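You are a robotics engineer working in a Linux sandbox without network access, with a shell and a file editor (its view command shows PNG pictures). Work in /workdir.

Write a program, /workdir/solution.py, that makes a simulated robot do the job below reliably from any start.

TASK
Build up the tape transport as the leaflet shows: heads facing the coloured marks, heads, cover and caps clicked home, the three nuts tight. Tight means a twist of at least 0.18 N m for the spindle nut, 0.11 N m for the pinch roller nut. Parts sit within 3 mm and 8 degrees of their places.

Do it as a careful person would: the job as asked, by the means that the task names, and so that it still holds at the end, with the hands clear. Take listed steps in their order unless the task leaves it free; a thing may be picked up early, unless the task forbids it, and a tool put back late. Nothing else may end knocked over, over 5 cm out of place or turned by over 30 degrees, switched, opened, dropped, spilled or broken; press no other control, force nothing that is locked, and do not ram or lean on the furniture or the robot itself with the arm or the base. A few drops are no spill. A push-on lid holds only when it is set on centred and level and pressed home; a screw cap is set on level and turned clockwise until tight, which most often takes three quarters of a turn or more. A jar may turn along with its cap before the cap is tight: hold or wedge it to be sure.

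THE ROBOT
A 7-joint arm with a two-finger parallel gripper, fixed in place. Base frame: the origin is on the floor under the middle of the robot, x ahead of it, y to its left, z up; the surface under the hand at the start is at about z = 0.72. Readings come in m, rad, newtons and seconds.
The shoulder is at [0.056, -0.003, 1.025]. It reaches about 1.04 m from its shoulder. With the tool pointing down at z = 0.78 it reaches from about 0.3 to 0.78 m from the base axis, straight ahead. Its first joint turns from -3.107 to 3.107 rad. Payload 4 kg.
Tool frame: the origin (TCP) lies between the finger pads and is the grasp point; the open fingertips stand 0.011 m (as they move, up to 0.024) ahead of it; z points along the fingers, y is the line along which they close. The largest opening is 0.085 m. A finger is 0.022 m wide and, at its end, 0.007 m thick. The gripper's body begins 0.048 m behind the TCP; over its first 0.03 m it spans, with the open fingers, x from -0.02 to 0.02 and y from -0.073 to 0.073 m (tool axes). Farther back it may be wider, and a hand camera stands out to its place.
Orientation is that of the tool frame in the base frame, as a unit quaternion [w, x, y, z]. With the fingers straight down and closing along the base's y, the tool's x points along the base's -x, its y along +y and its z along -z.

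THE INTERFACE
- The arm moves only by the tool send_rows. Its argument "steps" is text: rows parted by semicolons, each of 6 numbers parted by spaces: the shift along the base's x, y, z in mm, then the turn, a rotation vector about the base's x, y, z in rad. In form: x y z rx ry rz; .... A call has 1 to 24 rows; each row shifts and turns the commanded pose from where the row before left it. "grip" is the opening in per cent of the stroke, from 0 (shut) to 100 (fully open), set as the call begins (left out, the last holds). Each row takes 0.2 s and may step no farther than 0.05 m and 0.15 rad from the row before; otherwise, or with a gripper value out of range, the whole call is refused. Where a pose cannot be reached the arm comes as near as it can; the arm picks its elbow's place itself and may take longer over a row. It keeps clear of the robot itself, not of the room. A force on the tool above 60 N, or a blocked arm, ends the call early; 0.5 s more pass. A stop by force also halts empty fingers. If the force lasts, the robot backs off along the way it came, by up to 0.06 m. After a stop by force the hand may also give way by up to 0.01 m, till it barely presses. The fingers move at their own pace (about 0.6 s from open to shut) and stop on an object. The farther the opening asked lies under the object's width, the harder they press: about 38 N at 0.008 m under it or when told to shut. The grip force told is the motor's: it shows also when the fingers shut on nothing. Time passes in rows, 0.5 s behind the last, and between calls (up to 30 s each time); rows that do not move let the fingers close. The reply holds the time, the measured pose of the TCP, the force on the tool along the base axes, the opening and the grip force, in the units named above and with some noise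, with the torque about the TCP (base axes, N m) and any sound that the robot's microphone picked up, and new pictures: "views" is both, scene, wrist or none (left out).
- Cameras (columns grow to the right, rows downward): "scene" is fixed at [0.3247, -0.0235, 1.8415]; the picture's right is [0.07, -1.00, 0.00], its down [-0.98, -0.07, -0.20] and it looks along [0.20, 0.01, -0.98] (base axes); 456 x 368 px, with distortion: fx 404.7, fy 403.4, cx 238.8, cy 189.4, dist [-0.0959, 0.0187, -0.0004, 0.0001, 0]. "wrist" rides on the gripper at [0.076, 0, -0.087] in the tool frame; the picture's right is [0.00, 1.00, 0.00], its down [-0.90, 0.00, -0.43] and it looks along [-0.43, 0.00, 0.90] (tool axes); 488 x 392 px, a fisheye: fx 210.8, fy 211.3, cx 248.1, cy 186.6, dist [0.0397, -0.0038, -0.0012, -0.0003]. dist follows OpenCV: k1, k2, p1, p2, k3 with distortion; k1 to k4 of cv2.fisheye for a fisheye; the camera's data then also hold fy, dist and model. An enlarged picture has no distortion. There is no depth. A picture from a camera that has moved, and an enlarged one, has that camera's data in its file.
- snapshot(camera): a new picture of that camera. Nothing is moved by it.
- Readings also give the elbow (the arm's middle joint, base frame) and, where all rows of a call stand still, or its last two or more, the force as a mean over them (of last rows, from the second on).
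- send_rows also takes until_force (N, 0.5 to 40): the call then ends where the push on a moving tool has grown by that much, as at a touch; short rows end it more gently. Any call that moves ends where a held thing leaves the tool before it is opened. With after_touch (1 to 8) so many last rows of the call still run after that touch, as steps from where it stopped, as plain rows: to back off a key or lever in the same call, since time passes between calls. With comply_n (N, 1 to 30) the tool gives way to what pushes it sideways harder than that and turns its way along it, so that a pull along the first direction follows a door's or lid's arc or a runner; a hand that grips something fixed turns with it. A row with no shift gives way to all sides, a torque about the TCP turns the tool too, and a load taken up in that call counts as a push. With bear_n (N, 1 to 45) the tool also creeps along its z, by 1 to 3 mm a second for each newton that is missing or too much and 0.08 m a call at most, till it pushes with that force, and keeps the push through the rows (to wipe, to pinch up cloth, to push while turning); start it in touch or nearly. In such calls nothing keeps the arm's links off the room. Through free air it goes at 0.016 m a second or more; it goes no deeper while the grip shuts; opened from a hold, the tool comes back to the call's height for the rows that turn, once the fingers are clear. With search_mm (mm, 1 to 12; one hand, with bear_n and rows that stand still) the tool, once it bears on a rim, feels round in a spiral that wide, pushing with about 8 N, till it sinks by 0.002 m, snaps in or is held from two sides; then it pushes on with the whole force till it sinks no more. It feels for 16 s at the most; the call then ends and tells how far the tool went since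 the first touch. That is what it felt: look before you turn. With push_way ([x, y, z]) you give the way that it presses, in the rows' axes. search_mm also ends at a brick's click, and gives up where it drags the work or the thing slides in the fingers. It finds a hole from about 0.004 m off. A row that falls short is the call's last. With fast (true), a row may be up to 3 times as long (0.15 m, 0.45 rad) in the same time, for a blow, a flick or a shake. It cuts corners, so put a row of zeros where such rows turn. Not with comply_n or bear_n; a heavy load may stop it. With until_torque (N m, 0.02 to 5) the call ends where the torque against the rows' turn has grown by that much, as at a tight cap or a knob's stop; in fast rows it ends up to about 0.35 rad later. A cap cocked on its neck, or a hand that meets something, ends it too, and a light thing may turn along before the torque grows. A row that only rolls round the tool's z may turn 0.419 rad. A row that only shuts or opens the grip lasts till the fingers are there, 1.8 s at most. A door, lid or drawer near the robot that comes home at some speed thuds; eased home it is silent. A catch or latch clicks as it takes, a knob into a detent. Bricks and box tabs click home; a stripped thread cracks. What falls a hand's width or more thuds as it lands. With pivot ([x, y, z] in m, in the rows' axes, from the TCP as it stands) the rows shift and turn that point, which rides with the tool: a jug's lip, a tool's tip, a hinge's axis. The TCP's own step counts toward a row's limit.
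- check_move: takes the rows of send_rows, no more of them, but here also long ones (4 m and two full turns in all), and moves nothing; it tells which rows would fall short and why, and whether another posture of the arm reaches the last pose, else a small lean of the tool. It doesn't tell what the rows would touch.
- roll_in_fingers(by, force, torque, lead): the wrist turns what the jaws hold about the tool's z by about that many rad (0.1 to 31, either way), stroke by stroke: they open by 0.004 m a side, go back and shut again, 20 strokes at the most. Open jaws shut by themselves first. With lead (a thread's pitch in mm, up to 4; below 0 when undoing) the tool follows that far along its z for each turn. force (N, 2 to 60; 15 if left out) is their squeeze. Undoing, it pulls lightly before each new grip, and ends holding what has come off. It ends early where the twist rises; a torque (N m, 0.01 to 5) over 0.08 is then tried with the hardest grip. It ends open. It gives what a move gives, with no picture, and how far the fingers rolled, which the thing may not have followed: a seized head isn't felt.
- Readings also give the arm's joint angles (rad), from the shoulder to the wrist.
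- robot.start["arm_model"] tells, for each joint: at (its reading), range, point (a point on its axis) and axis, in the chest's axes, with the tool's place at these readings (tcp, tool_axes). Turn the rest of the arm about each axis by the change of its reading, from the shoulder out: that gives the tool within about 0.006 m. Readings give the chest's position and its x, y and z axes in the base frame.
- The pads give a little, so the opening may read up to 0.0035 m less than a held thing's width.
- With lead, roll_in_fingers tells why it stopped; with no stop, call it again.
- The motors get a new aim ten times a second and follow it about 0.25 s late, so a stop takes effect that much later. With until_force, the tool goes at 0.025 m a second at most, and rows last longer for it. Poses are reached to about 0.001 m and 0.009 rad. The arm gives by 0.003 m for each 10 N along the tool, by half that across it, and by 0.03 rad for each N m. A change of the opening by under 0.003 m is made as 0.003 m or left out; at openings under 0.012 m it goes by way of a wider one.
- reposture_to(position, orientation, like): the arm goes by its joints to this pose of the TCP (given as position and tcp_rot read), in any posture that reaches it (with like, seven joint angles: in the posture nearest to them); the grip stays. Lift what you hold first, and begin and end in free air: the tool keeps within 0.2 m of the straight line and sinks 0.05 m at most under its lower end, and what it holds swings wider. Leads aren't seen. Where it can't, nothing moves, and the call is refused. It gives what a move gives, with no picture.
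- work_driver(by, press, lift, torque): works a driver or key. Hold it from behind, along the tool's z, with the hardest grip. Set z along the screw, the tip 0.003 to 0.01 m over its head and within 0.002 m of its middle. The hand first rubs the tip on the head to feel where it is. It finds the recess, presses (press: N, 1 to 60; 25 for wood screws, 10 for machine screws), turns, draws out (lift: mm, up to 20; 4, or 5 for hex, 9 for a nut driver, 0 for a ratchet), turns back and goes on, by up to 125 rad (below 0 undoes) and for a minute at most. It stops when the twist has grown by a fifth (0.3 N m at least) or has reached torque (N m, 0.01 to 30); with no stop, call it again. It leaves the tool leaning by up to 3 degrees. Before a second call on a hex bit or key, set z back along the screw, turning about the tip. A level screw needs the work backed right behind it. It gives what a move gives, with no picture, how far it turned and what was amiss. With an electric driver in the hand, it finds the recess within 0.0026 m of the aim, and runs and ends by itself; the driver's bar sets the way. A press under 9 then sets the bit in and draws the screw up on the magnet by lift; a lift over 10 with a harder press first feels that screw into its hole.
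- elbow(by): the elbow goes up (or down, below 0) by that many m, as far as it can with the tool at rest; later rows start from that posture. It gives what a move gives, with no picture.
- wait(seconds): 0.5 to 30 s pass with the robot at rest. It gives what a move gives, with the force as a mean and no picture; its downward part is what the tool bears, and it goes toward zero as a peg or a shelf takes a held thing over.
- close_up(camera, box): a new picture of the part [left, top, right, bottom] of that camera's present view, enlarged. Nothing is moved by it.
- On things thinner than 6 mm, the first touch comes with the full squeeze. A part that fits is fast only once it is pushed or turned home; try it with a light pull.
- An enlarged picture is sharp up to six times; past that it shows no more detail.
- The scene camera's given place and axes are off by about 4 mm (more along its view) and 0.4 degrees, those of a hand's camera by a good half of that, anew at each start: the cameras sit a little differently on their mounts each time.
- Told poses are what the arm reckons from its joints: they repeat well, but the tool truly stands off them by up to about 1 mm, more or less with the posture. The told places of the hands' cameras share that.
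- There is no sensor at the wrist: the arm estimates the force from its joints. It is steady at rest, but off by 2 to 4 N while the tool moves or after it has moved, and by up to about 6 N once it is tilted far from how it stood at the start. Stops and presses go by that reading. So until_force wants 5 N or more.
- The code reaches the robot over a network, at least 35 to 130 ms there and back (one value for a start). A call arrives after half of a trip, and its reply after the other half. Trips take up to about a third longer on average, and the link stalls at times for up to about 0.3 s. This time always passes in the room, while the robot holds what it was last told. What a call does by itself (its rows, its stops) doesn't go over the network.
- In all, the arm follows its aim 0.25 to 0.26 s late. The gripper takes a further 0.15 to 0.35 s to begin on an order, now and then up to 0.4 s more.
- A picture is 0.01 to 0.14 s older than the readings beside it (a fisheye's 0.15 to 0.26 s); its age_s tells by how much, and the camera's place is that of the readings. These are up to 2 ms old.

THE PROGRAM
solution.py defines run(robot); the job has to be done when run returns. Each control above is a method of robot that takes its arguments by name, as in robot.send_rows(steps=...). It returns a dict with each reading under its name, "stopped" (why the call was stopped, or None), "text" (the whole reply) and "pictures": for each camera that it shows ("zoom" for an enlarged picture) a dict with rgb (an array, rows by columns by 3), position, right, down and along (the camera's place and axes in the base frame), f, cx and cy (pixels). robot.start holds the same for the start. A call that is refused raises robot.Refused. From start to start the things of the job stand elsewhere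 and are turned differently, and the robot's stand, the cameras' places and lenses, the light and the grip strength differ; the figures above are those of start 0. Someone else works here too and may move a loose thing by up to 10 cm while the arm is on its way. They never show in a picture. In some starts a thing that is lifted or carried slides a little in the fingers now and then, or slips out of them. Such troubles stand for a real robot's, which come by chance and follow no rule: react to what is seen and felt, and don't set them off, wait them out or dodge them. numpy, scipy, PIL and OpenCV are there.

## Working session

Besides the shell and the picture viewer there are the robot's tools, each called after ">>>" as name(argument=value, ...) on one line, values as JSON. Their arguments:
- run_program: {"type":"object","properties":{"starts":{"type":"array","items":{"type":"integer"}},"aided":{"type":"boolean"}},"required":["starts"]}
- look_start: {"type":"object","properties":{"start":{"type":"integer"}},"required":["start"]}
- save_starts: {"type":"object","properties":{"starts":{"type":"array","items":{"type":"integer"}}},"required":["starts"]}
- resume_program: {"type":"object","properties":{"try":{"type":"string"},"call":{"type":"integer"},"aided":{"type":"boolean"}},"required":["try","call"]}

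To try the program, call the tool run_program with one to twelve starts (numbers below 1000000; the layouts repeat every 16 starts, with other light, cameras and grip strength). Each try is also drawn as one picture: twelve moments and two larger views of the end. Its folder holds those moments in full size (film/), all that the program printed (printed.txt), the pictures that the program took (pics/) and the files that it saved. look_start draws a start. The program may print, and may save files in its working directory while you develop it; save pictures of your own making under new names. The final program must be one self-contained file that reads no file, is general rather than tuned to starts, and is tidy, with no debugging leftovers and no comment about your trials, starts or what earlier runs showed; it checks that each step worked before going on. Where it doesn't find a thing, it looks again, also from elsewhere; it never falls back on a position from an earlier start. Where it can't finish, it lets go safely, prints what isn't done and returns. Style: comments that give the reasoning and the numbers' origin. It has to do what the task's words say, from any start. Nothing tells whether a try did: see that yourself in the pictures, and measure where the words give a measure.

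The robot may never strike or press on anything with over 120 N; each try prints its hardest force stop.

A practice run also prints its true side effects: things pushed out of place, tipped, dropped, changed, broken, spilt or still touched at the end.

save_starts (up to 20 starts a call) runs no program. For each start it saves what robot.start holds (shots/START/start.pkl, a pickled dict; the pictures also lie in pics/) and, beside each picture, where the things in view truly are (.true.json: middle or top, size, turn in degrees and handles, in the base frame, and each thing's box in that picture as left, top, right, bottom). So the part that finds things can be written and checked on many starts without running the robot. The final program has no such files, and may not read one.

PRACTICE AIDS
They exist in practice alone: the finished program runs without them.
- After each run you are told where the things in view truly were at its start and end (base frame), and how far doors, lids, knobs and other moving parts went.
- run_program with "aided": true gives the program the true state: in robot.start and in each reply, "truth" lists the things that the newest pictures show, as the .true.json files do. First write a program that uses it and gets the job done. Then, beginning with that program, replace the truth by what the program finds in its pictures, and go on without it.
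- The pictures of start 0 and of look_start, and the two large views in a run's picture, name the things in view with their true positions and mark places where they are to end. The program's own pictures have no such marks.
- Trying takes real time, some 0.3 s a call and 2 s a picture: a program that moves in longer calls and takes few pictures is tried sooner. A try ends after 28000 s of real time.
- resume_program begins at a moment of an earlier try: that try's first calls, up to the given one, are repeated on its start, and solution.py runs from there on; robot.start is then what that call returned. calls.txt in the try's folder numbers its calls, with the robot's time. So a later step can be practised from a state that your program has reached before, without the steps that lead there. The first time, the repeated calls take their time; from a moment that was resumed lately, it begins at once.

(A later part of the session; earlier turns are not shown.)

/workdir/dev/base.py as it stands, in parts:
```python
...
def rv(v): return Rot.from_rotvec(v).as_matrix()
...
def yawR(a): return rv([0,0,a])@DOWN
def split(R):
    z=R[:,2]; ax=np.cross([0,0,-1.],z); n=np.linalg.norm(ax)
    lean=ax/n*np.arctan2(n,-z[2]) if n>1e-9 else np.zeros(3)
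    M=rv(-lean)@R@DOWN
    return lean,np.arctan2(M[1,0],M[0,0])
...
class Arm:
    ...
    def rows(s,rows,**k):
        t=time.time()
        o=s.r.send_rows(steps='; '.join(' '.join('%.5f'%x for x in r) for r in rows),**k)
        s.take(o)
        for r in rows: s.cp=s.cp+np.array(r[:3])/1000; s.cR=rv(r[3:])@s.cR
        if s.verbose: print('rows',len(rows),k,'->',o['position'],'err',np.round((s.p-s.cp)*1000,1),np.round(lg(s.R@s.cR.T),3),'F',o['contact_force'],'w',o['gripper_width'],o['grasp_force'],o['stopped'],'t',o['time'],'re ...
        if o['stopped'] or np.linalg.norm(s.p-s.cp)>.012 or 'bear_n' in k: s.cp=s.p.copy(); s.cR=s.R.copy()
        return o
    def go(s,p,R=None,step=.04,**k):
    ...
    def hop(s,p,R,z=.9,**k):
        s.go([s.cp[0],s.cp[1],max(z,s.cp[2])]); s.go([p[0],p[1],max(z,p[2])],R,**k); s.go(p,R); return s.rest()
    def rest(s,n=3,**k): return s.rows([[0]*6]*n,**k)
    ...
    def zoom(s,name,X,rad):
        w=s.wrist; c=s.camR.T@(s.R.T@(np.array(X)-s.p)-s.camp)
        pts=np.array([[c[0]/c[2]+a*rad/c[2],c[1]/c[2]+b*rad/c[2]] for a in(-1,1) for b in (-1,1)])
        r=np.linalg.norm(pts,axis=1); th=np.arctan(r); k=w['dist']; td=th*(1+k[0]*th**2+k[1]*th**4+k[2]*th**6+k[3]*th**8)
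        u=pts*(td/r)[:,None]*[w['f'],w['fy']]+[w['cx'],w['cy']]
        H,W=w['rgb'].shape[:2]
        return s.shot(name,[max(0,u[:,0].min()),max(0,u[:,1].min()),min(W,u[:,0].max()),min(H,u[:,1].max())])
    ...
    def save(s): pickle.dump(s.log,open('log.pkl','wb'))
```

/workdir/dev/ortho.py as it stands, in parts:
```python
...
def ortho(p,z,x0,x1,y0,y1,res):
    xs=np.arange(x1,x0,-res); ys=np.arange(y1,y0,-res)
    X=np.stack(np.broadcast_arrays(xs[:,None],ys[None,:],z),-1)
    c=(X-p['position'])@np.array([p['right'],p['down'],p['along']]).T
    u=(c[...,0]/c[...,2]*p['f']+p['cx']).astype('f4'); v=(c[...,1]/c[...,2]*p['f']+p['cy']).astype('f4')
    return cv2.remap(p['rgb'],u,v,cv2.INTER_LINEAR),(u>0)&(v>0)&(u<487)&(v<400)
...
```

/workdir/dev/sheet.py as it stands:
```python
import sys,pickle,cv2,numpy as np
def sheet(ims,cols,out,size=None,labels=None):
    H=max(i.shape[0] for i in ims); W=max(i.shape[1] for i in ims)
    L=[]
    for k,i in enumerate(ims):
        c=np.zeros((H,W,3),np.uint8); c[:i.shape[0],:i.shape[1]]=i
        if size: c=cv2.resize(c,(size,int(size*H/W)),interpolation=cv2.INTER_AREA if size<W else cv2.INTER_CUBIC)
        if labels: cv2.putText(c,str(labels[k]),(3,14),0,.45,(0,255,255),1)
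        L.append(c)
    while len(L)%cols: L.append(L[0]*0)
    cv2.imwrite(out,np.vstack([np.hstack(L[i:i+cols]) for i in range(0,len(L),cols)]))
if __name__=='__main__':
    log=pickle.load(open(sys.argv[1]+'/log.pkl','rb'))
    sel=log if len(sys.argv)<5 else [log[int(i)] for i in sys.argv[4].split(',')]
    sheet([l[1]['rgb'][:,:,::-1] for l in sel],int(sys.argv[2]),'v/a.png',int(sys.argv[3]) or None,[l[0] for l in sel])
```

View /workdir/v/a.png

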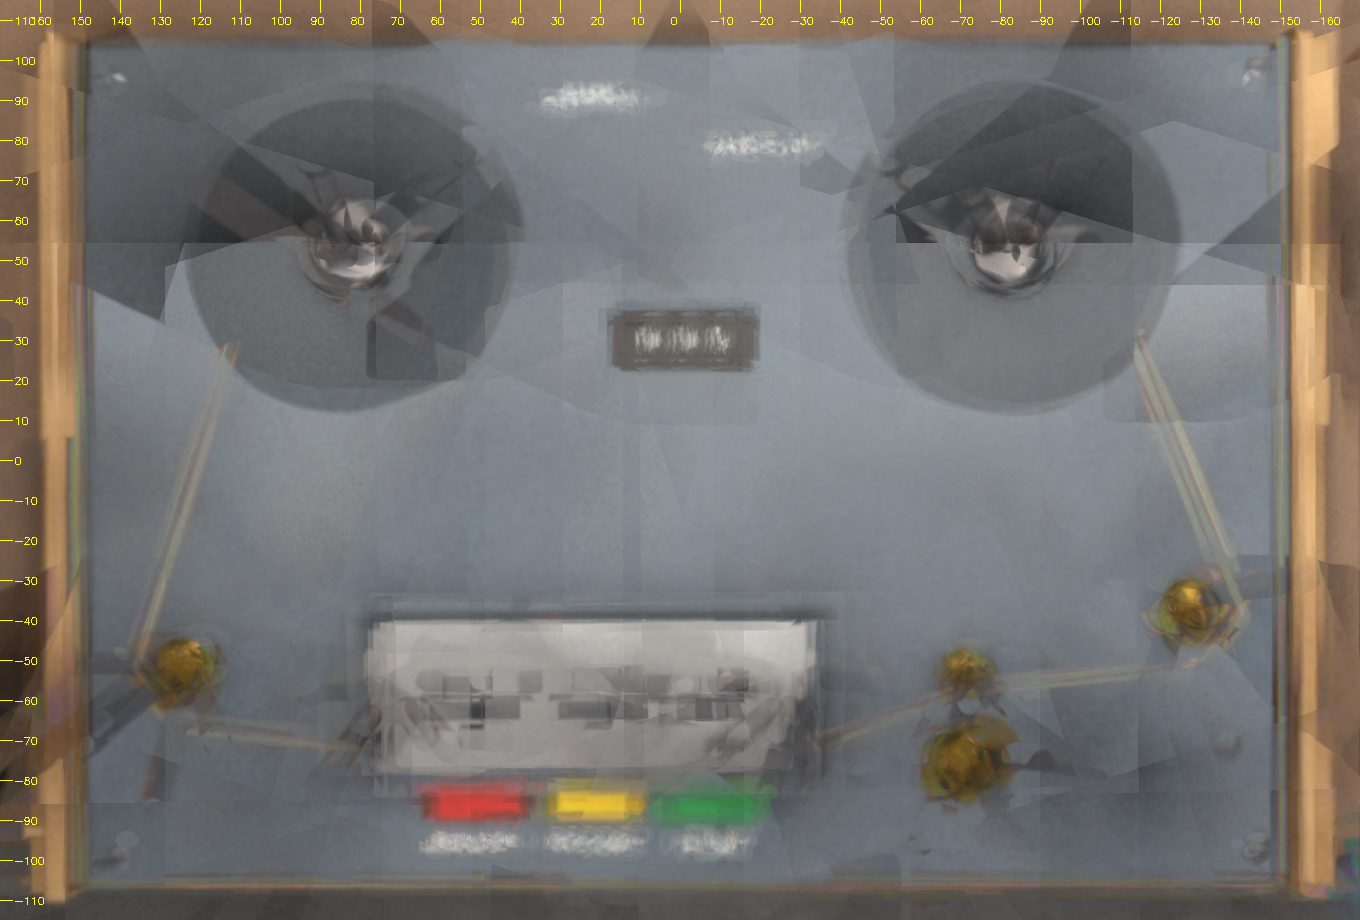

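```bash
cd /workdir; cat > dev/m_geom.py <<'E'
import numpy as np
import cv2
from scipy.spatial.transform import Rotation

MM = 0.001
UP = np.array([0.0, 0.0, 1.0])


# ---------------------------------------------------------------- geometry

def turn(vector):
    return Rotation.from_rotvec(vector).as_matrix()


def turn_vector(matrix):
    return Rotation.from_matrix(matrix).as_rotvec()


def unit(v):
    return v / np.maximum(np.linalg.norm(v, axis=-1, keepdims=True), 1e-12)


def angle(a, b):
    return float(np.arccos(np.clip(unit(a) @ unit(b), -1, 1)))


def swing(a, b):
    """The least turn that takes direction a to direction b."""
    axis = np.cross(a, b)
    if np.linalg.norm(axis) < 1e-9:
        axis = np.cross(a, np.roll(a, 1) + [0.1, 0.2, 0.3])
    return turn(unit(axis) * angle(a, b))


class Pose:
    """A rigid placement: points go by R, then by p."""

    def __init__(self, R=np.eye(3), p=(0, 0, 0)):
        self.R, self.p = np.array(R, float), np.array(p, float)

    def __mul__(self, other):
        return Pose(self.R @ other.R, self(other.p))

    def __call__(self, points):
        return np.asarray(points) @ self.R.T + self.p

    def inverse(self):
        return Pose(self.R.T, -self.R.T @ self.p)

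    def shifted(self, by):
        return Pose(self.R, self.p + by)

    def nudged(self, step):
        """Shifted by step[:3] and turned about its own origin by step[3:]."""
        return Pose(turn(step[3:]) @ self.R, self.p + step[:3])

    @property
    def z(self):
        return self.R[:, 2]


class Shape:
    """A thing as convex solids, which hide what is behind them, and the edges that show in a picture.

    It is described in mm and kept in m. Edges are sampled every `step` mm.
    """

    def __init__(self, step=2.0):
        self.step = step
        self.points, self.tangents = np.zeros((0, 3)), np.zeros((0, 3))
        self.solids = []      # each: outward normals, offsets
        self.barrels = []     # x, y, radius, z from, z to: their outline depends on the view

    def add(self, points, tangents):
        self.points = np.vstack([self.points, points * MM])
        self.tangents = np.vstack([self.tangents, np.broadcast_to(tangents, points.shape)])

    def line(self, a, b):
        a, b = np.array(a, float), np.array(b, float)
        n = max(1, int(np.linalg.norm(b - a) / self.step + 0.23))
        self.add(a + np.outer((np.arange(n) + 0.5) / n, b - a), unit(b - a))

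    def loop(self, corners):
        for a, b in zip(corners, np.roll(corners, 1, 0)):
            self.line(a, b)

    def rect(self, x0, x1, y0, y1, z):
        self.loop([(x0, y0, z), (x1, y0, z), (x1, y1, z), (x0, y1, z)])

    def ring(self, r, z, x=0, y=0):
        a = np.linspace(0, 2 * np.pi, max(8, int(2 * np.pi * r / self.step)), endpoint=False)
        self.add(np.c_[x + r * np.cos(a), y + r * np.sin(a), z + 0 * a], np.c_[-np.sin(a), np.cos(a), 0 * a])

    def prism(self, outline, z0, z1):
        """A solid without edges over a convex, anticlockwise outline."""
        outline = np.array(outline, float)
        side = unit(np.roll(outline, -1, 0) - outline)
        normals = np.vstack([np.c_[side[:, 1], -side[:, 0], 0 * side[:, 0]], UP, -UP])
        offsets = np.r_[np.sum(normals[:-2, :2] * outline, 1), z1, -z0]
        self.solids.append((normals, offsets * MM))

    def block(self, x0, x1, y0, y1, z0, z1):
        self.prism([(x0, y0), (x1, y0), (x1, y1), (x0, y1)], z0, z1)

    def box(self, x0, x1, y0, y1, z0, z1):
        self.block(x0, x1, y0, y1, z0, z1)
        self.rect(x0, x1, y0, y1, z0)
        self.rect(x0, x1, y0, y1, z1)
        for x in (x0, x1):
            for y in (y0, y1):
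                self.line((x, y, z0), (x, y, z1))

    def barrel(self, r, z0, z1, x=0, y=0, rings=(0, 1)):
        """An upright cylinder; rings tells which of its ends (0 lower, 1 upper) show as edges."""
        a = np.linspace(0, 2 * np.pi, 16, endpoint=False)
        self.prism(np.c_[x + r * np.cos(a), y + r * np.sin(a)], z0, z1)
        self.barrels.append(np.array([x, y, r, z0, z1]) * MM)
        for end in rings:
            self.ring(r, (z0, z1)[end], x, y)

    def edges(self, eye):
        """All edge points and tangents for an eye at this place in the shape's frame."""
        points, tangents = [self.points], [self.tangents]
        for x, y, r, z0, z1 in self.barrels:
            n = max(1, int((z1 - z0) / (self.step * MM) + 0.23))
            z = z0 + (z1 - z0) * (np.arange(n) + 0.5) / n
            bearing = np.arctan2(eye[1] - y, eye[0] - x)
            half = np.arccos(min(1.0, r / max(np.hypot(eye[0] - x, eye[1] - y), 1e-9)))
            for a in (bearing - half, bearing + half):
                points.append(np.c_[x + r * np.cos(a) + 0 * z, y + r * np.sin(a) + 0 * z, z])
                tangents.append(np.tile(UP, (n, 1)))
        return np.vstack(points), np.vstack(tangents)

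    def hides(self, points, eye, grow=-0.12 * MM):
        """Which of the points have one of the solids, grown by this much, between them and the eye."""
        hidden = np.zeros(len(points), bool)
        for normals, offsets in self.solids:
            here = points @ normals.T - offsets - grow
            rate = (normals @ eye - offsets - grow) - here
            at = -here / np.where(np.abs(rate) < 1e-12, 1e-12, rate)
            enter = np.where(rate < 0, at, 0).max(1)
            leave = np.where(rate >= 0, at, 1).min(1)
            hidden |= np.maximum(enter, 0) < np.minimum(leave, 1)
        return hidden

    def distance(self, points):
        """Distance of the points from the solids (negative inside; somewhat too small off a corner)."""
        return np.min([(points @ normals.T - offsets).max(1) for normals, offsets in self.solids], 0)
E
cat > dev/m_view.py <<'E'
from m_geom import *


# ---------------------------------------------------------------- pictures and fitting

def camera_pose(picture):
    """The told pose of a picture's camera: x right, y down, z along the view."""
    axes = np.array([picture["right"], picture["down"], picture["along"]], float).T
    return Pose(Rotation.from_matrix(axes).as_matrix(), picture["position"])


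class View:
    """An enlarged (so undistorted) picture, its camera, and the things known to stand in the way."""

    def __init__(self, picture, camera, screens=()):
        self.rgb = np.ascontiguousarray(picture["rgb"])
        self.camera = camera
        self.f, self.centre = picture["f"], np.array([picture["cx"], picture["cy"]])
        self.screens = list(screens)
        self.tensors = {}

    def project(self, points):
        c = (points - self.camera.p) @ self.camera.R
        return c[..., :2] / np.maximum(c[..., 2:], 1e-3) * self.f + self.centre

    def rays(self, pixels):
        xy = (np.asarray(pixels, float) - self.centre) / self.f
        return unit(np.concatenate([xy, np.ones_like(xy[..., :1])], -1)) @ self.camera.R.T

    def scale(self, point):
        """Pixels per metre at this point."""
        return self.f / max((point - self.camera.p) @ self.camera.z, 0.02)

    def shows(self, points, margin=3):
        uv = self.project(points)
        seen = np.all((uv > margin) & (uv < np.array(self.rgb.shape[1::-1]) - 1 - margin), 1)
        for shape, pose in self.screens:
            back = pose.inverse()
            seen[seen] = ~shape.hides(back(points[seen]), back(self.camera.p), 0.5 * MM)
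        return seen

    def tensor(self, blur):
        """Colour gradients of the log picture (the hand's shadow scales brightness), as a double-angle vector."""
        if blur not in self.tensors:
            self.tensors[blur] = edge_tensor(np.log(self.rgb.astype(np.float32) + 12), blur)
        return self.tensors[blur]


def edge_tensor(image, blur):
    smooth = cv2.GaussianBlur(image, (0, 0), blur)
    gx, gy = (cv2.Sobel(smooth, cv2.CV_32F, dx, 1 - dx) * (blur / 3.2) for dx in (1, 0))
    return np.dstack([(gx * gx - gy * gy).mean(2), 2 * (gx * gy).mean(2)])


def sample(image, pixels):
    pixels = np.asarray(pixels, np.float32)
    flat = pixels.reshape(-1, 1, 2) if pixels.ndim == 2 else pixels
    out = cv2.remap(image, flat, None, cv2.INTER_LINEAR, borderMode=cv2.BORDER_REPLICATE)
    return out.reshape(pixels.shape[:-1] + image.shape[2:])


def outline(shape, pose, view):
    """The edge points of a placed shape that this view shows: indices, places, pixels, normals in the picture."""
    eye = pose.inverse()(view.camera.p)
    points, tangents = shape.edges(eye)
    index = np.flatnonzero(~shape.hides(points, eye))
    index = index[view.shows(pose(points[index]))]
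    world = pose(points[index])
    uv = view.project(world)
    along = view.project(world + 1e-4 * tangents[index] @ pose.R.T) - uv
    # An edge that points at the camera has no direction in the picture.
    keep = np.linalg.norm(along, axis=1) > 0.25e-4 * view.scale(pose.p)
    along = unit(along[keep])
    return index[keep], world[keep], uv[keep], np.c_[-along[:, 1], along[:, 0]]


def nearest_edges(view, uv, normal, reach):
    """For each point the offset (px) along its normal to the likeliest edge within reach, and that edge's quality."""
    blur = 1.2 if reach < 9 else 2.0
    s = np.arange(-np.ceil(reach) - 1, np.ceil(reach) + 2)
    grid = uv[:, None] + s[None, :, None] * normal[:, None]
    side = np.c_[normal[:, 1], -normal[:, 0]][:, None] * 2 * blur
    tensor = sum(sample(view.tensor(blur), grid + k * side) for k in (-1, 0, 1)) / 3
    double = np.c_[normal[:, 0] ** 2 - normal[:, 1] ** 2, 2 * normal[:, 0] * normal[:, 1]]
    aligned = np.einsum("nsk,nk->ns", tensor, double)
    # The step in log brightness, less what runs more than some 20 degrees askew.
    step = np.sqrt(np.maximum(3 * aligned - 2 * np.linalg.norm(tensor, axis=2), 0))
    left, mid, right = step[:, :-2], step[:, 1:-1], step[:, 2:]
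    quality = np.where((mid >= left) & (mid > right), mid ** 2 / (mid ** 2 + 0.05 ** 2), 0)
    best = np.argmax(quality * (1 + 0.15 * np.log(mid + 0.05)) * np.exp(-(s[1:-1] / reach) ** 2), 1)
    pick = (np.arange(len(uv)), best)
    fine = 0.5 * (left[pick] - right[pick]) / np.minimum(left[pick] - 2 * mid[pick] + right[pick], -1e-9)
    return s[1:-1][best] + np.clip(fine, -0.5, 0.5), quality[pick]
E
cat > dev/measure.py <<'E'
"""bundle adjustment for shape measurement (dev only)"""
import pickle
from m_view import *
from sheet import sheet
def bundle(build,par,free,pose,pics,eye,fit_eye=False,reaches=(3,2,1.5,1,1,.7,.5,.5,.4,.4),posefree=(0,1,2,3,4,5),viewsig=(.3e-3,.0005),screens=None):
    par=dict(par); eye=np.array(eye,float); told=[camera_pose(p) for p in pics]; dv=np.zeros((len(pics),6))
    views=[View(p,t) for p,t in zip(pics,told)]
    if screens:
        for v,s in zip(views,screens): v.screens=s
    def cam(i,e,d): return (told[i]*Pose(turn(e[3:6]),e[:3])).nudged(d)
    for reach in reaches:
        sh=build(par); rows=[];res=[];W=[]
        nf=len(free); n=nf+6+7+6*len(pics)
        shs=[build({**par,k:par[k]+1e-3}) for k in free]
        for i,v in enumerate(views):
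            v.camera=cam(i,eye,dv[i]); v.f=pics[i]['f']*(1+eye[6])
            idx,w,uv,nr=outline(sh,pose,v)
            if len(idx)==0: continue
            sc=v.scale(w.mean(0))/1000
            off,q=nearest_edges(v,uv,nr,max(2,reach*sc))
            J=np.zeros((len(idx),n)); e=pose.inverse()(v.camera.p); loc=sh.edges(e)[0][idx]
            d=lambda u:((u-uv)*nr).sum(1)/sc
            for k,s2 in enumerate(shs):
                P=s2.edges(e)[0]
                if len(P)==len(sh.edges(e)[0]): J[:,k]=d(v.project(pose(P[idx])))/1e-3
            c0=v.camera
            for k in range(6):
                dd=np.zeros(7); dd[k]=1e-6
                J[:,nf+k]=d(v.project(pose.nudged(dd[:6])(loc)))/1e-6
                v.camera=cam(i,eye+dd,dv[i]); J[:,nf+6+k]=d(v.project(w))/1e-6
                v.camera=cam(i,eye,dv[i]+dd[:6]); J[:,nf+13+6*i+k]=d(v.project(w))/1e-6
                v.camera=c0
            J[:,nf+12]=((uv-v.centre)*nr).sum(1)/sc
            r=off/sc; rows.append(J);res.append(r);W.append(q/(1+(r/(reach*.35))**2))
        J=np.vstack(rows);r=np.concatenate(res);W=np.concatenate(W)/.15**2/4
        sig=np.r_[[1.0]*nf,[(.01 if k<3 else .1) if k in posefree else 1e-9 for k in range(6)],([.005]*3+[.01]*3+[fit_eye-1+1e-9]) if fit_eye else [1e-9]*7,np.tile([viewsig[0]]*3+[viewsig[1]]*3,len(pics))]
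        x0=np.r_[np.zeros(nf+13),dv.ravel()]
        H=J.T@(J*W[:,None])+np.diag(1/sig**2); dx=np.linalg.solve(H,J.T@(W*r)-x0/sig**2)
        for k,name in enumerate(free): par[name]+=dx[k]
        pose=pose.nudged(dx[nf:nf+6]); eye+=dx[nf+6:nf+13]; dv+=dx[nf+13:].reshape(-1,6)
    sd=np.sqrt(np.diag(np.linalg.inv(H)))
    print('med res mm %.3f'%np.median(abs(r)),'pose',pose.p.round(4),np.degrees(turn_vector(pose.R)).round(2),'dv rms',(dv.std(0)*1000).round(2))
    if fit_eye: print('eye',list(eye.round(5)),(sd[nf+6:nf+13]*1000).round(2))
    print(', '.join(f'{k}={par[k]:.2f}'+('?' if sd[i]>.1 else '') for i,k in enumerate(free)))
    return par,pose,eye,views
def draw(v,shape,pose,k=1,gain=True):
    im=v.rgb[:,:,::-1].astype('f4')
    if gain: im=255*(im/max(np.percentile(im,99),1)).clip(0,1)**.7
    im=cv2.resize(im.astype('u1'),None,fx=k,fy=k,interpolation=cv2.INTER_CUBIC)
    if pose is not None:
        for u in outline(shape,pose,v)[2]: cv2.circle(im,tuple((((u+.5)*k-.5)*16).astype(int)),16,(0,255,0),-1,cv2.LINE_AA,4)
    return im
E
cat > dev/meas_deck.py <<'E'
from measure import *
L=pickle.load(open('/workdir/runs/005_start0/log.pkl','rb'))
def build(p):
    s=Shape(2.0)
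    for sy in (-1,1):
        s.ring(p['disc'],0,p['sx'],sy*p['sy'])
        s.barrel(p['scr'],0,p['sch'],p['sx'],sy*p['sy']); s.barrel(p['spr'],p['sch'],p['sph']-1,p['sx'],sy*p['sy'],rings=(0,)); s.ring(p['stip'],p['sph'],p['sx'],sy*p['sy'])
        s.line((-105,sy*p['ci'],p['ch']),(105,sy*p['ci'],p['ch'])); s.line((-105,sy*p['co'],p['ch']),(105,sy*p['co'],p['ch']))
        s.line((sy*p['px'],-148,0),(sy*p['px'],148,0))
    s.rect(p['cx']-p['cw'],p['cx']+p['cw'],-p['cl'],p['cl'],0)
    for k in (-1,0,1):
        y=p['by']+k*p['mp']; s.rect(p['mx']-p['mw'],p['mx']+p['mw'],y-p['ml'],y+p['ml'],0)
        y=p['by']+k*p['hp']; s.rect(p['hx']-p['hw'],p['hx']+p['hw'],y-p['hl'],y+p['hl'],p['bh'])
    s.box(p['bx']-p['bw'],p['bx']+p['bw'],p['by']-p['bl'],p['by']+p['bl'],0,p['bh'])
    for k in (-1,1):
        s.barrel(p['pinr'],p['bh'],p['pinh']-1,p['pinx'],p['by']+k*p['piny'],rings=(0,)); s.ring(p['pintip'],p['pinh'],p['pinx'],p['by']+k*p['piny'])
    for n,t in (('g1','g'),('g2','g'),('c','c'),('p','p')):
        x,y=p[n+'_x'],p[n+'_y']
        s.barrel(p[t+'_cr'],0,p[t+'_ch'],x,y); s.barrel(p[t+'_r'],p[t+'_ch'],p[t+'_h']-1,x,y,rings=(0,)); s.ring(p[t+'_tip'],p[t+'_h'],x,y)
    return s
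par=dict(disc=41,sx=53,sy=82,scr=11.5,sch=3,spr=4,sph=31,stip=3,ci=150,co=160,ch=2,px=105,cx=30,cw=7,cl=17,by=21,mp=28,mx=-86,mw=4,ml=11.5,hp=28,hx=-59,hw=3,hl=5.5,bh=7,bx=-59,bw=19,bl=54,pinr=2.5,pinh=19,pinx=-59,piny=48,pintip=1.7,
 g1_x=-52,g1_y=124,g2_x=-38,g2_y=-126,c_x=-52,c_y=-71,p_x=-75,p_y=-71,g_cr=7.5,g_ch=3,g_r=3,g_h=28,g_tip=2,c_cr=5.5,c_ch=3,c_r=3,c_h=24,c_tip=2,p_cr=8.5,p_ch=3,p_r=3,p_h=28,p_tip=2)
pics=[l[1] for l in L if 'deck' in l[0]]
pose=Pose(np.eye(3),[.623,.04,.772])
par,pose,eye,views=bundle(build,par,[],pose,pics,np.zeros(7),fit_eye=1,reaches=(4,3,2,1.5))
par,pose,eye,views=bundle(build,par,list(par),pose,pics,eye,fit_eye=1.01,reaches=(3,3,2,2,1.5,1.5,1,1,.7,.5,.5))
pickle.dump((par,pose,eye),open('/workdir/dev/deck.pkl','wb'))
sheet([draw(views[i],build(par),pose,gain=False) for i in (0,2,4,8,16,29)],3,'/workdir/v/a.png')
E
cd dev; time python3 meas_deck.py
```

```text
med res mm 0.605 pose [0.623  0.0398 0.7704] [0.12 0.3  0.04] dv rms [0.91 0.8  1.36 1.45 0.99 0.79]
eye [np.float64(0.00018), np.float64(-0.00141), np.float64(-0.00098), np.float64(-0.00349), np.float64(-0.00281), np.float64(0.00015), np.float64(0.0)] [0.08 1.93 3.98 0.18 0.29 0.48 0.  ]

med res mm 0.272 pose [0.6229 0.0397 0.7632] [ 0.13 -0.04  0.02] dv rms [0.36 0.26 0.61 0.43 0.34 0.42]
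eye [np.float64(-0.00042), np.float64(-0.00491), np.float64(0.00583), np.float64(-0.00395), np.float64(-0.00157), np.float64(0.00226), np.float64(0.00385)] [0.08 1.93 3.98 0.28 0.3  0.48 0.77]
disc=40.08, sx=52.11, sy=82.10, scr=11.23, sch=3.52, spr=3.81, sph=30.66, stip=2.80, ci=150.48, co=159.85, ch=1.09, px=104.38, cx=30.09, cw=7.13, cl=18.04, by=22.06, mp=30.01, mx=-84.18, mw=4.29, ml=12.37, hp=30.01, hx=-55.98, hw=3.03, hl=6.13, bh=8.13, bx=-57.38, bw=18.80, bl=55.27, pinr=1.68, pinh=20.38?, pinx=-57.12, piny=48.95, pintip=1.13, g1_x=-50.01, g1_y=124.25, g2_x=-36.01, g2_y=-126.07, c_x=-50.99, c_y=-69.91, p_x=-73.91, p_y=-69.92, g_cr=7.77, g_ch=2.37, g_r=2.83, g_h=27.55, g_tip=2.82, c_cr=5.83, c_ch=0.90, c_r=2.76, c_h=21.65?, c_tip=1.74, p_cr=8.80, p_ch=2.33, p_r=3.00, p_h=29.65?, p_tip=1.96
real	0m30.140s
user	0m31.118s
sys	0m1.227s
```

View /workdir/v/a.png

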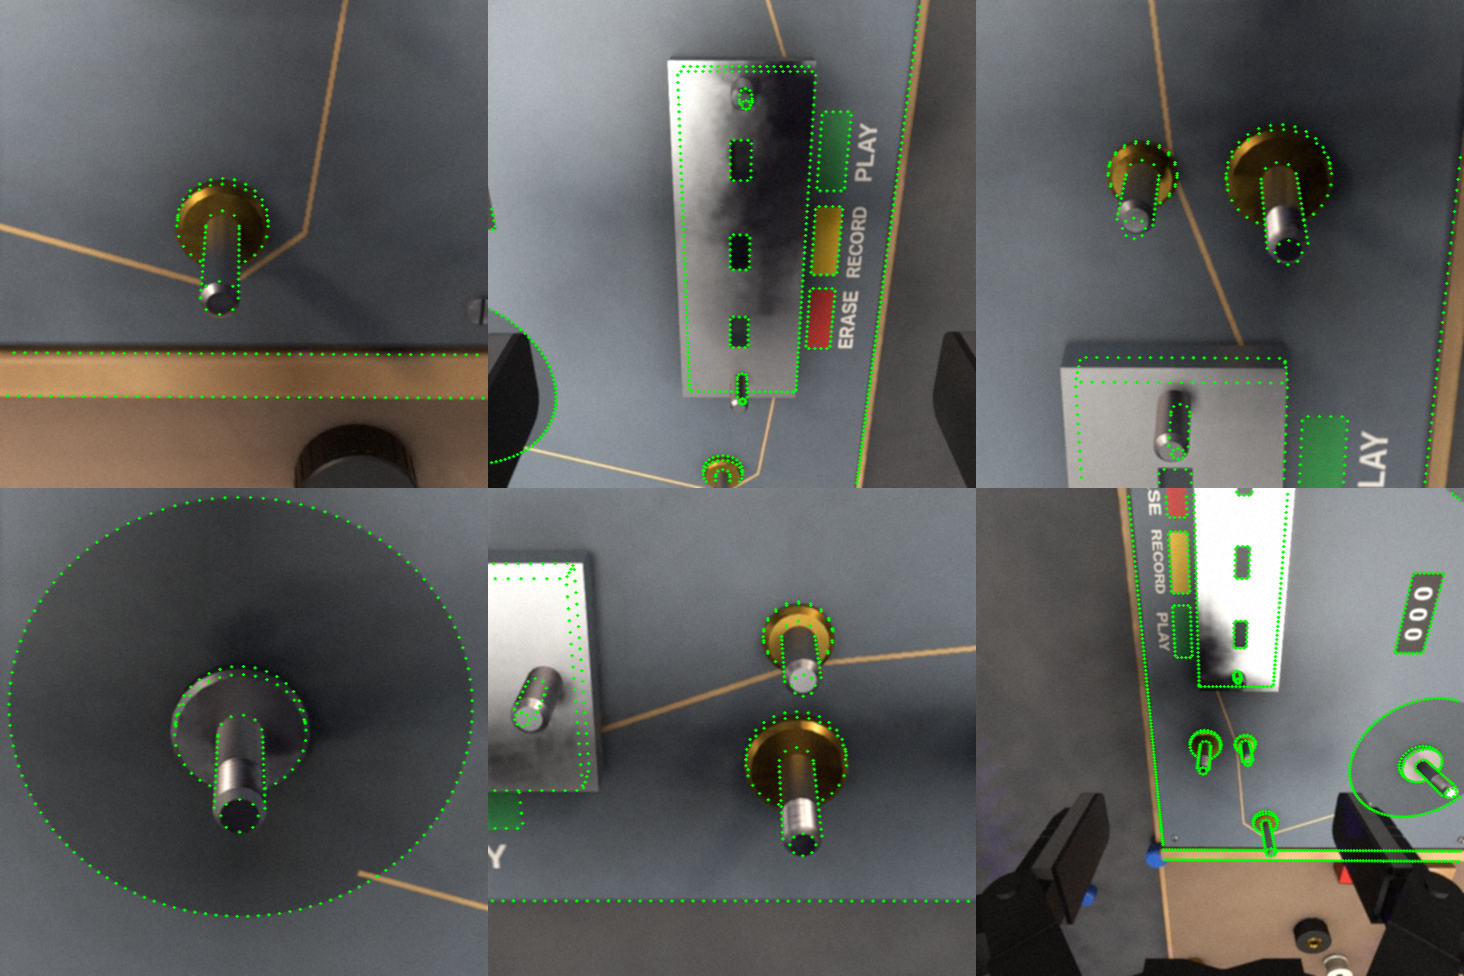

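```bash
cd /workdir; cat > solution.py <<'E'
import sys; sys.path.insert(0,'/workdir/dev')
from base import *
def run(robot):
    a=Arm(robot); a.verbose=False
    T=robot.start['truth']
    D=np.array([.573,.09,.772])
    def look(name,X,yaw,lean,off,h,rads):
        R=yawR(np.radians(yaw))@rv([0,np.radians(lean),0])
        X=np.array(X)
        p=X+np.array([0,0,h])+yawR(np.radians(yaw))[:,0]*off
        if np.linalg.norm(p-.3095*R[:,2]-[.056,0,1.025])>.725: return
        a.hop(p,R,z=.87)
        for r in rads: a.zoom(f'{name} {yaw} {lean} {off} {r}',X,r)
    for yaw,lean,off,h in [(90,0,0,.06),(270,0,0,.06),(180,0,0,.06),(90,-30,.07,.06),(270,-30,.07,.06),(180,-30,.05,.06),(90,25,-.03,.06),(270,25,-.03,.06),(180,25,-.03,.06)]:
        for dx,dy in [(-.05,.124),(-.056,.022),(-.065,-.06),(.052,-.082)]:
            look('deck',D+[dx,dy,.01],yaw,lean,off,h,[.035,.1] if dy!=.022 else [.03,.065])
    X=[t for t in T if t['name']=='head cover'][0]['centre']
    for yaw,lean,off,h in [(90,0,0,.08),(270,0,0,.08),(200,0,0,.08),(180,25,-.03,.08),(130,20,-.03,.08),(270,-30,.1,.08),(330,-30,.1,.08),(300,-20,.1,.08),(40,-30,.1,.08),(180,20,-.1,.1)]:
        look('cover',X,yaw,lean,off,h,[.075,.04])
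    a.verbose=True
    a.hop([.42,.1,.78],yawR(np.pi/2))
    for g in (100,70,50,35,20,0):
        a.rest(5,grip=g); a.zoom(f'fingers {g}',a.p+[0,0,-.01],.06)
        a.go([.42,.1,.752]); a.rest()
        a.rows([[0,0,-2,0,0,0]]*14,until_force=6); a.rest()
        a.go([.42,.1,.78])
    a.save()
E
```

```text
(no output)
```

>>> run_program(starts=[2], aided=true)

```text
start 2: the program ran to its end; ended at 257 s after 284 calls; force stops 0; side effects: none; picture: runs/006_start2/film.png
truly, at the start (base frame, m): reel table middle [0.76, 0.427, 0.74], turned 88.0 degrees; guide roller middle [0.619, -0.216, 0.74], turned -44.0 degrees; reel table middle [0.55, 0.481, 0.736], turned -52.0 degrees; guide roller middle [0.572, -0.3, 0.734], turned 171.0 degrees; pinch roller middle [0.754, -0.258, 0.74], turned 3.0 degrees; erase head middle [0.732, -0.007, 0.741], turned 101.0 degrees; record head middle [0.756, -0.206, 0.741], turned 172.0 degrees; play head middle [0.642, -0.136, 0.741], turned 2.0 degrees; head cover middle [0.698, 0.365, 0.746], turned -90.0 degrees; spindle nut middle [0.548, 0.363, 0.738], turned -5.0 degrees; roller cap middle [0.513, -0.21, 0.738], turned 62.0 degrees; spindle nut middle [0.491, 0.399, 0.738], turned -171.0 degrees; roller cap middle [0.315, -0.159, 0.726], turned -164.0 degrees; pinch roller nut middle [0.391, -0.112, 0.727], turned 144.0 degrees; tape transport middle [0.573, 0.09, 0.767], turned -90.0 degrees; brown work board middle [0.613, 0.09, 0.731], turned -90.0 degrees
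truly, at the end (base frame, m): reel table middle [0.76, 0.427, 0.74], turned 88.0 degrees; guide roller middle [0.619, -0.216, 0.74], turned -44.0 degrees; reel table middle [0.55, 0.481, 0.736], turned -52.0 degrees; guide roller middle [0.572, -0.3, 0.734], turned 170.0 degrees; pinch roller middle [0.754, -0.258, 0.74], turned 3.0 degrees; erase head middle [0.732, -0.007, 0.741], turned 101.0 degrees; record head middle [0.756, -0.206, 0.741], turned 172.0 degrees; play head middle [0.642, -0.136, 0.741], turned 2.0 degrees; head cover middle [0.698, 0.365, 0.746], turned -90.0 degrees; spindle nut middle [0.548, 0.363, 0.738], turned -5.0 degrees; roller cap middle [0.513, -0.21, 0.738], turned 62.0 degrees; spindle nut middle [0.491, 0.399, 0.738], turned -171.0 degrees; roller cap middle [0.315, -0.159, 0.726], turned -164.0 degrees; pinch roller nut middle [0.391, -0.112, 0.727], turned 144.0 degrees; tape transport middle [0.573, 0.09, 0.767], turned -90.0 degrees; brown work board middle [0.613, 0.09, 0.731], turned -90.0 degrees
0.9, 1.0, -0.7] w 0.0304 0.0 None t 242.2 real 0.2 []
rows 5 {'grip': 20} -> [0.4201, 0.1, 0.7795] err [ 0.1  0.  -0.5] [ 0.001 -0.001  0.   ] F [-1.7, 1.4, -0.2] w 0.0172 0.1 None t 244.2 real 0.4 ['mean force: [-1.73, 1.26, -0.3]']
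rows 1 {} -> [0.4196, 0.0994, 0.752] err [-0.4 -0.6  0. ] [ 0.    -0.003 -0.   ] F [0.9, 1.9, -2.3] w 0.0172 0.1 None t 244.9 real 0.4 []
rows 3 {} -> [0.4198, 0.0994, 0.7519] err [-0.2 -0.6 -0.1] [ 0.001 -0.004  0.   ] F [0.9, 2.0, -2.4] w 0.0172 0.1 None t 246.1 real 0.5 ['mean force: [0.94, 1.77, -2.43]']
rows 14 {'until_force': 6} -> [0.4199, 0.0998, 0.7454] err [-0.1 -0.2 21.4] [ 0.001 -0.001  0.   ] F [0.7, 2.2, 0.9] w 0.0172 0.0 stopped in row 5: the force on the tool changed by as much as was asked; the commanded pose now lies on the row's line, as far along as the tool got t 247.7 real 0.6 ["stopped in row 5: the force on the tool changed by as much as was asked; the commanded pose now lies on the row's line, as far along as the tool got"]
rows 3 {} -> [0.4199, 0.0999, 0.7455] err [0.  0.1 0.1] [0. 0. 0.] F [0.6, 1.7, 0.7] w 0.0172 0.1 None t 248.8 real 0.7 ['mean force: [0.61, 1.98, 0.53]']
rows 1 {} -> [0.4203, 0.1003, 0.7804] err [0.3 0.3 0.4] [ 0.001 -0.004 -0.001] F [1.1, 2.6, -0.3] w 0.0172 0.0 None t 249.6 real 0.3 []
rows 5 {'grip': 0} -> [0.4201, 0.0997, 0.7796] err [ 0.1 -0.3 -0.4] [-0.004  0.004 -0.   ] F [0.2, 3.3, 0.0] w 0.0 26.3 None t 251.5 real 0.8 ['mean force: [0.35, 3.08, -0.23]']
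rows 1 {} -> [0.4202, 0.0995, 0.7518] err [ 0.2 -0.5 -0.2] [-0.004  0.004 -0.   ] F [-1.4, 0.6, -0.2] w 0.0 25.7 None t 252.3 real 0.4 []
rows 3 {} -> [0.4203, 0.0997, 0.7517] err [ 0.3 -0.3 -0.3] [-0.003  0.003 -0.   ] F [-1.8, 0.3, -0.7] w 0.0 25.5 None t 253.4 real 0.5 ['mean force: [-1.81, 0.57, -0.57]']
rows 14 {'until_force': 6} -> [0.4204, 0.0999, 0.744] err [ 0.4 -0.1 20. ] [-0.004  0.004 -0.   ] F [0.7, -0.1, 0.3] w 0.0 25.7 stopped in row 6: the force on the tool changed by as much as was asked; the commanded pose now lies on the row's line, as far along as the tool got t 255.2 real 1.1 ["stopped in row 6: the force on the tool changed by as much as was asked; the commanded pose now lies on the row's line, as far along as the tool got"]
rows 3 {} -> [0.4206, 0.1, 0.7441] err [0.2 0.1 0.1] [0. 0. 0.] F [0.7, 0.0, -0.1] w 0.0 25.6 None t 256.3 real 0.5 ['mean force: [0.68, 0.07, 0.05]']
rows 1 {} -> [0.4202, 0.1, 0.78] err [0.2 0.  0. ] [ 0.001 -0.001  0.   ] F [1.3, -0.7, -0.9] w 0.0 25.8 None t 257.1 real 0.4 []
```

```bash
cd /workdir; grep until_force runs/006_start2/printed.txt | cut -c1-140; cd dev; cat > meas_deck2.py <<'E'
exec(open('meas_deck.py').read().split('pics=')[0])
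L=pickle.load(open('/workdir/runs/006_start2/log.pkl','rb'))
par.update(disc=40,sx=52,sy=82,scr=12,sch=3,spr=4,sph=31,ch=1,cx=30,cw=7,cl=18,by=22,mp=30,mx=-84,mw=4.2,ml=12.3,hp=30,hx=-56,hw=3,hl=6,bh=8,bx=-56,bw=20,bl=58,pinr=2.8,pinh=22,pinx=-56,piny=50,pintip=1.8,g1_x=-50,g2_x=-36,c_x=-51,c_y=-70,p_x=-74,p_y=-70,g_cr=8,c_cr=6,p_cr=9,p_h=30,c_h=23)
pics=[l[1] for l in L if 'deck' in l[0]]
pose=Pose(np.eye(3),[.573,.09,.772])
par,pose,eye,views=bundle(build,par,[],pose,pics,np.zeros(7),fit_eye=1,reaches=(4,3,2,1.5,1))
fix='sy sx g1_y g2_y'.split()
par,pose,eye,views=bundle(build,par,[k for k in par if k not in fix],pose,pics,eye,fit_eye=1.01,reaches=(2,1.5,1.5,1,1,.7,.7,.5,.5))
pickle.dump((par,pose,eye),open('/workdir/dev/deck2.pkl','wb'))
sheet([draw(views[i],build(par),pose,gain=False) for i in (24,26,27,28,30,34)],3,'/workdir/v/a.png')
E
python3 meas_deck2.py; cd ..; python3 -c "
import pickle
L=pickle.load(open('runs/006_start2/log.pkl','rb'))
print('; '.join(f'{i}:{l[0]}' for i,l in enumerate(L) if 'deck' not in l[0]))"
```

```text
rows 14 {'until_force': 6} -> [0.4337, 0.1022, 0.7739] err [ 3.   0.5 30.5] [ 0.002 -0.033 -0.001] F [-4.3, 1.5, 9.1] w 0.0844 0.0 stopped i
rows 14 {'until_force': 6} -> [0.4198, 0.1, 0.7478] err [-0.2  0.  23.8] [-0.001  0.007 -0.001] F [-0.3, 0.3, -0.2] w 0.0592 0.1 stopped in 
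rows 14 {'until_force': 6} -> [0.4199, 0.0995, 0.7453] err [-0.1 -0.5 21.3] [0.001 0.01  0.   ] F [-1.1, 0.8, 0.2] w 0.0424 0.1 stopped in r
rows 14 {'until_force': 6} -> [0.4197, 0.1006, 0.7453] err [-0.3  0.6 21.3] [-0.     0.003  0.003] F [-0.9, 0.6, 0.9] w 0.0304 0.0 stopped i
rows 14 {'until_force': 6} -> [0.4199, 0.0998, 0.7454] err [-0.1 -0.2 21.4] [ 0.001 -0.001  0.   ] F [0.7, 2.2, 0.9] w 0.0172 0.0 stopped in
rows 14 {'until_force': 6} -> [0.4204, 0.0999, 0.744] err [ 0.4 -0.1 20. ] [-0.004  0.004 -0.   ] F [0.7, -0.1, 0.3] w 0.0 25.7 stopped in r
med res mm 0.283 pose [0.5734 0.0899 0.7726] [ 0.14 -0.15  0.02] dv rms [0.17 0.36 0.6  0.97 0.72 0.45]
eye [np.float64(-0.00204), np.float64(-0.00295), np.float64(-0.00082), np.float64(-0.00452), np.float64(0.0042), np.float64(-0.00553), np.float64(-0.0)] [0.06 0.06 0.1  0.14 0.22 0.26 0.  ]

med res mm 0.100 pose [0.5734 0.0899 0.7727] [-0.01  0.02  0.01] dv rms [0.11 0.14 0.23 0.25 0.23 0.22]
eye [np.float64(-0.00193), np.float64(-0.00269), np.float64(-0.00042), np.float64(-0.00214), np.float64(0.00337), np.float64(-0.00561), np.float64(-0.00071)] [0.05 0.07 0.13 0.17 0.22 0.25 0.52]
disc=40.11?, scr=11.83, sch=2.68, spr=3.98, sph=30.84, stip=2.90, ci=150.13, co=159.59, ch=0.89, px=103.82, cx=30.04, cw=7.22, cl=18.15, by=22.07, mp=29.99, mx=-84.00, mw=4.13, ml=12.21, hp=29.98, hx=-55.91, hw=3.25, hl=6.25, bh=7.86, bx=-55.90, bw=20.04, bl=58.04, pinr=2.98, pinh=21.93, pinx=-55.90, piny=50.46, pintip=1.90, g1_x=-49.95, g2_x=-36.04, c_x=-50.96, c_y=-69.92, p_x=-73.93, p_y=-69.90, g_cr=7.94, g_ch=2.80, g_r=2.93, g_h=27.41, g_tip=2.00, c_cr=5.97, c_ch=1.73, c_r=2.94, c_h=22.88?, c_tip=1.99, p_cr=8.94, p_ch=2.79, p_r=2.98, p_h=28.86, p_tip=1.93
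70:cover 180 25 -0.03 0.075; 71:cover 180 25 -0.03 0.04; 72:cover 330 -30 0.1 0.075; 73:cover 330 -30 0.1 0.04; 74:cover 40 -30 0.1 0.075; 75:cover 40 -30 0.1 0.04; 76:cover 180 20 -0.1 0.075; 77:cover 180 20 -0.1 0.04; 78:fingers 100; 79:fingers 70; 80:fingers 50; 81:fingers 35; 82:fingers 20; 83:fingers 0
```

View /workdir/v/a.png

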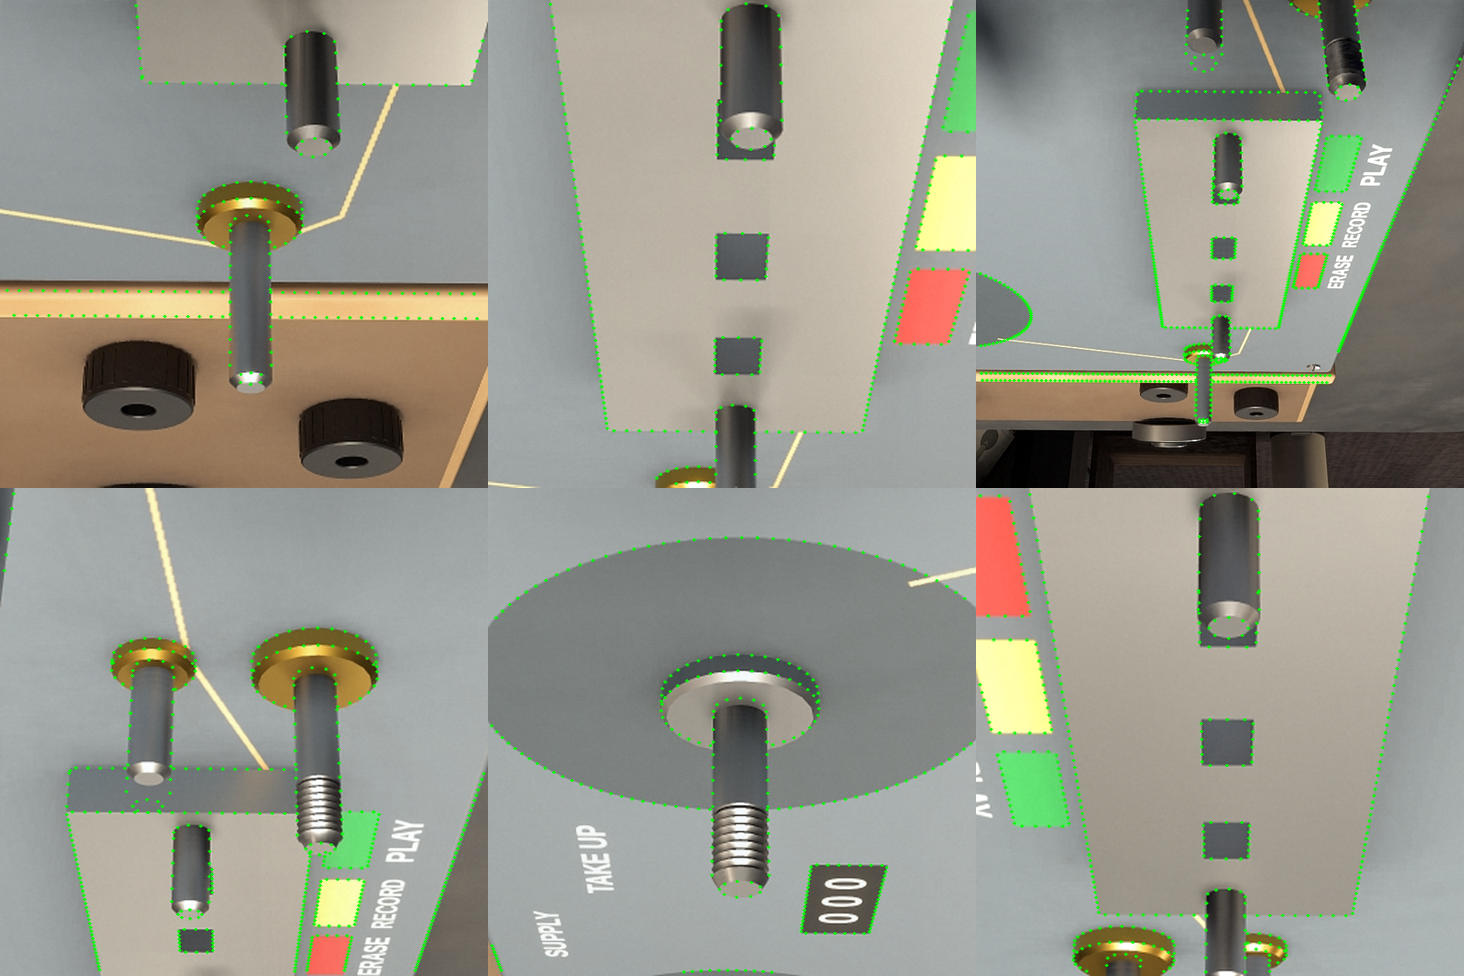

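```bash
cd /workdir
python3 dev/sheet.py runs/006_start2 4 380 70,71,72,73,74,75,76,77,78,80,82,83; python3 -c "
import pickle
L=pickle.load(open('runs/006_start2/log.pkl','rb'))
print([t for l in L for t in (l[4] or []) if 'leaf' in t['name']][:1])
L=pickle.load(open('runs/005_start0/log.pkl','rb'))
print([t for l in L for t in (l[4] or []) if 'leaf' in t['name']][:1])"
```

```text
[]
[]
```

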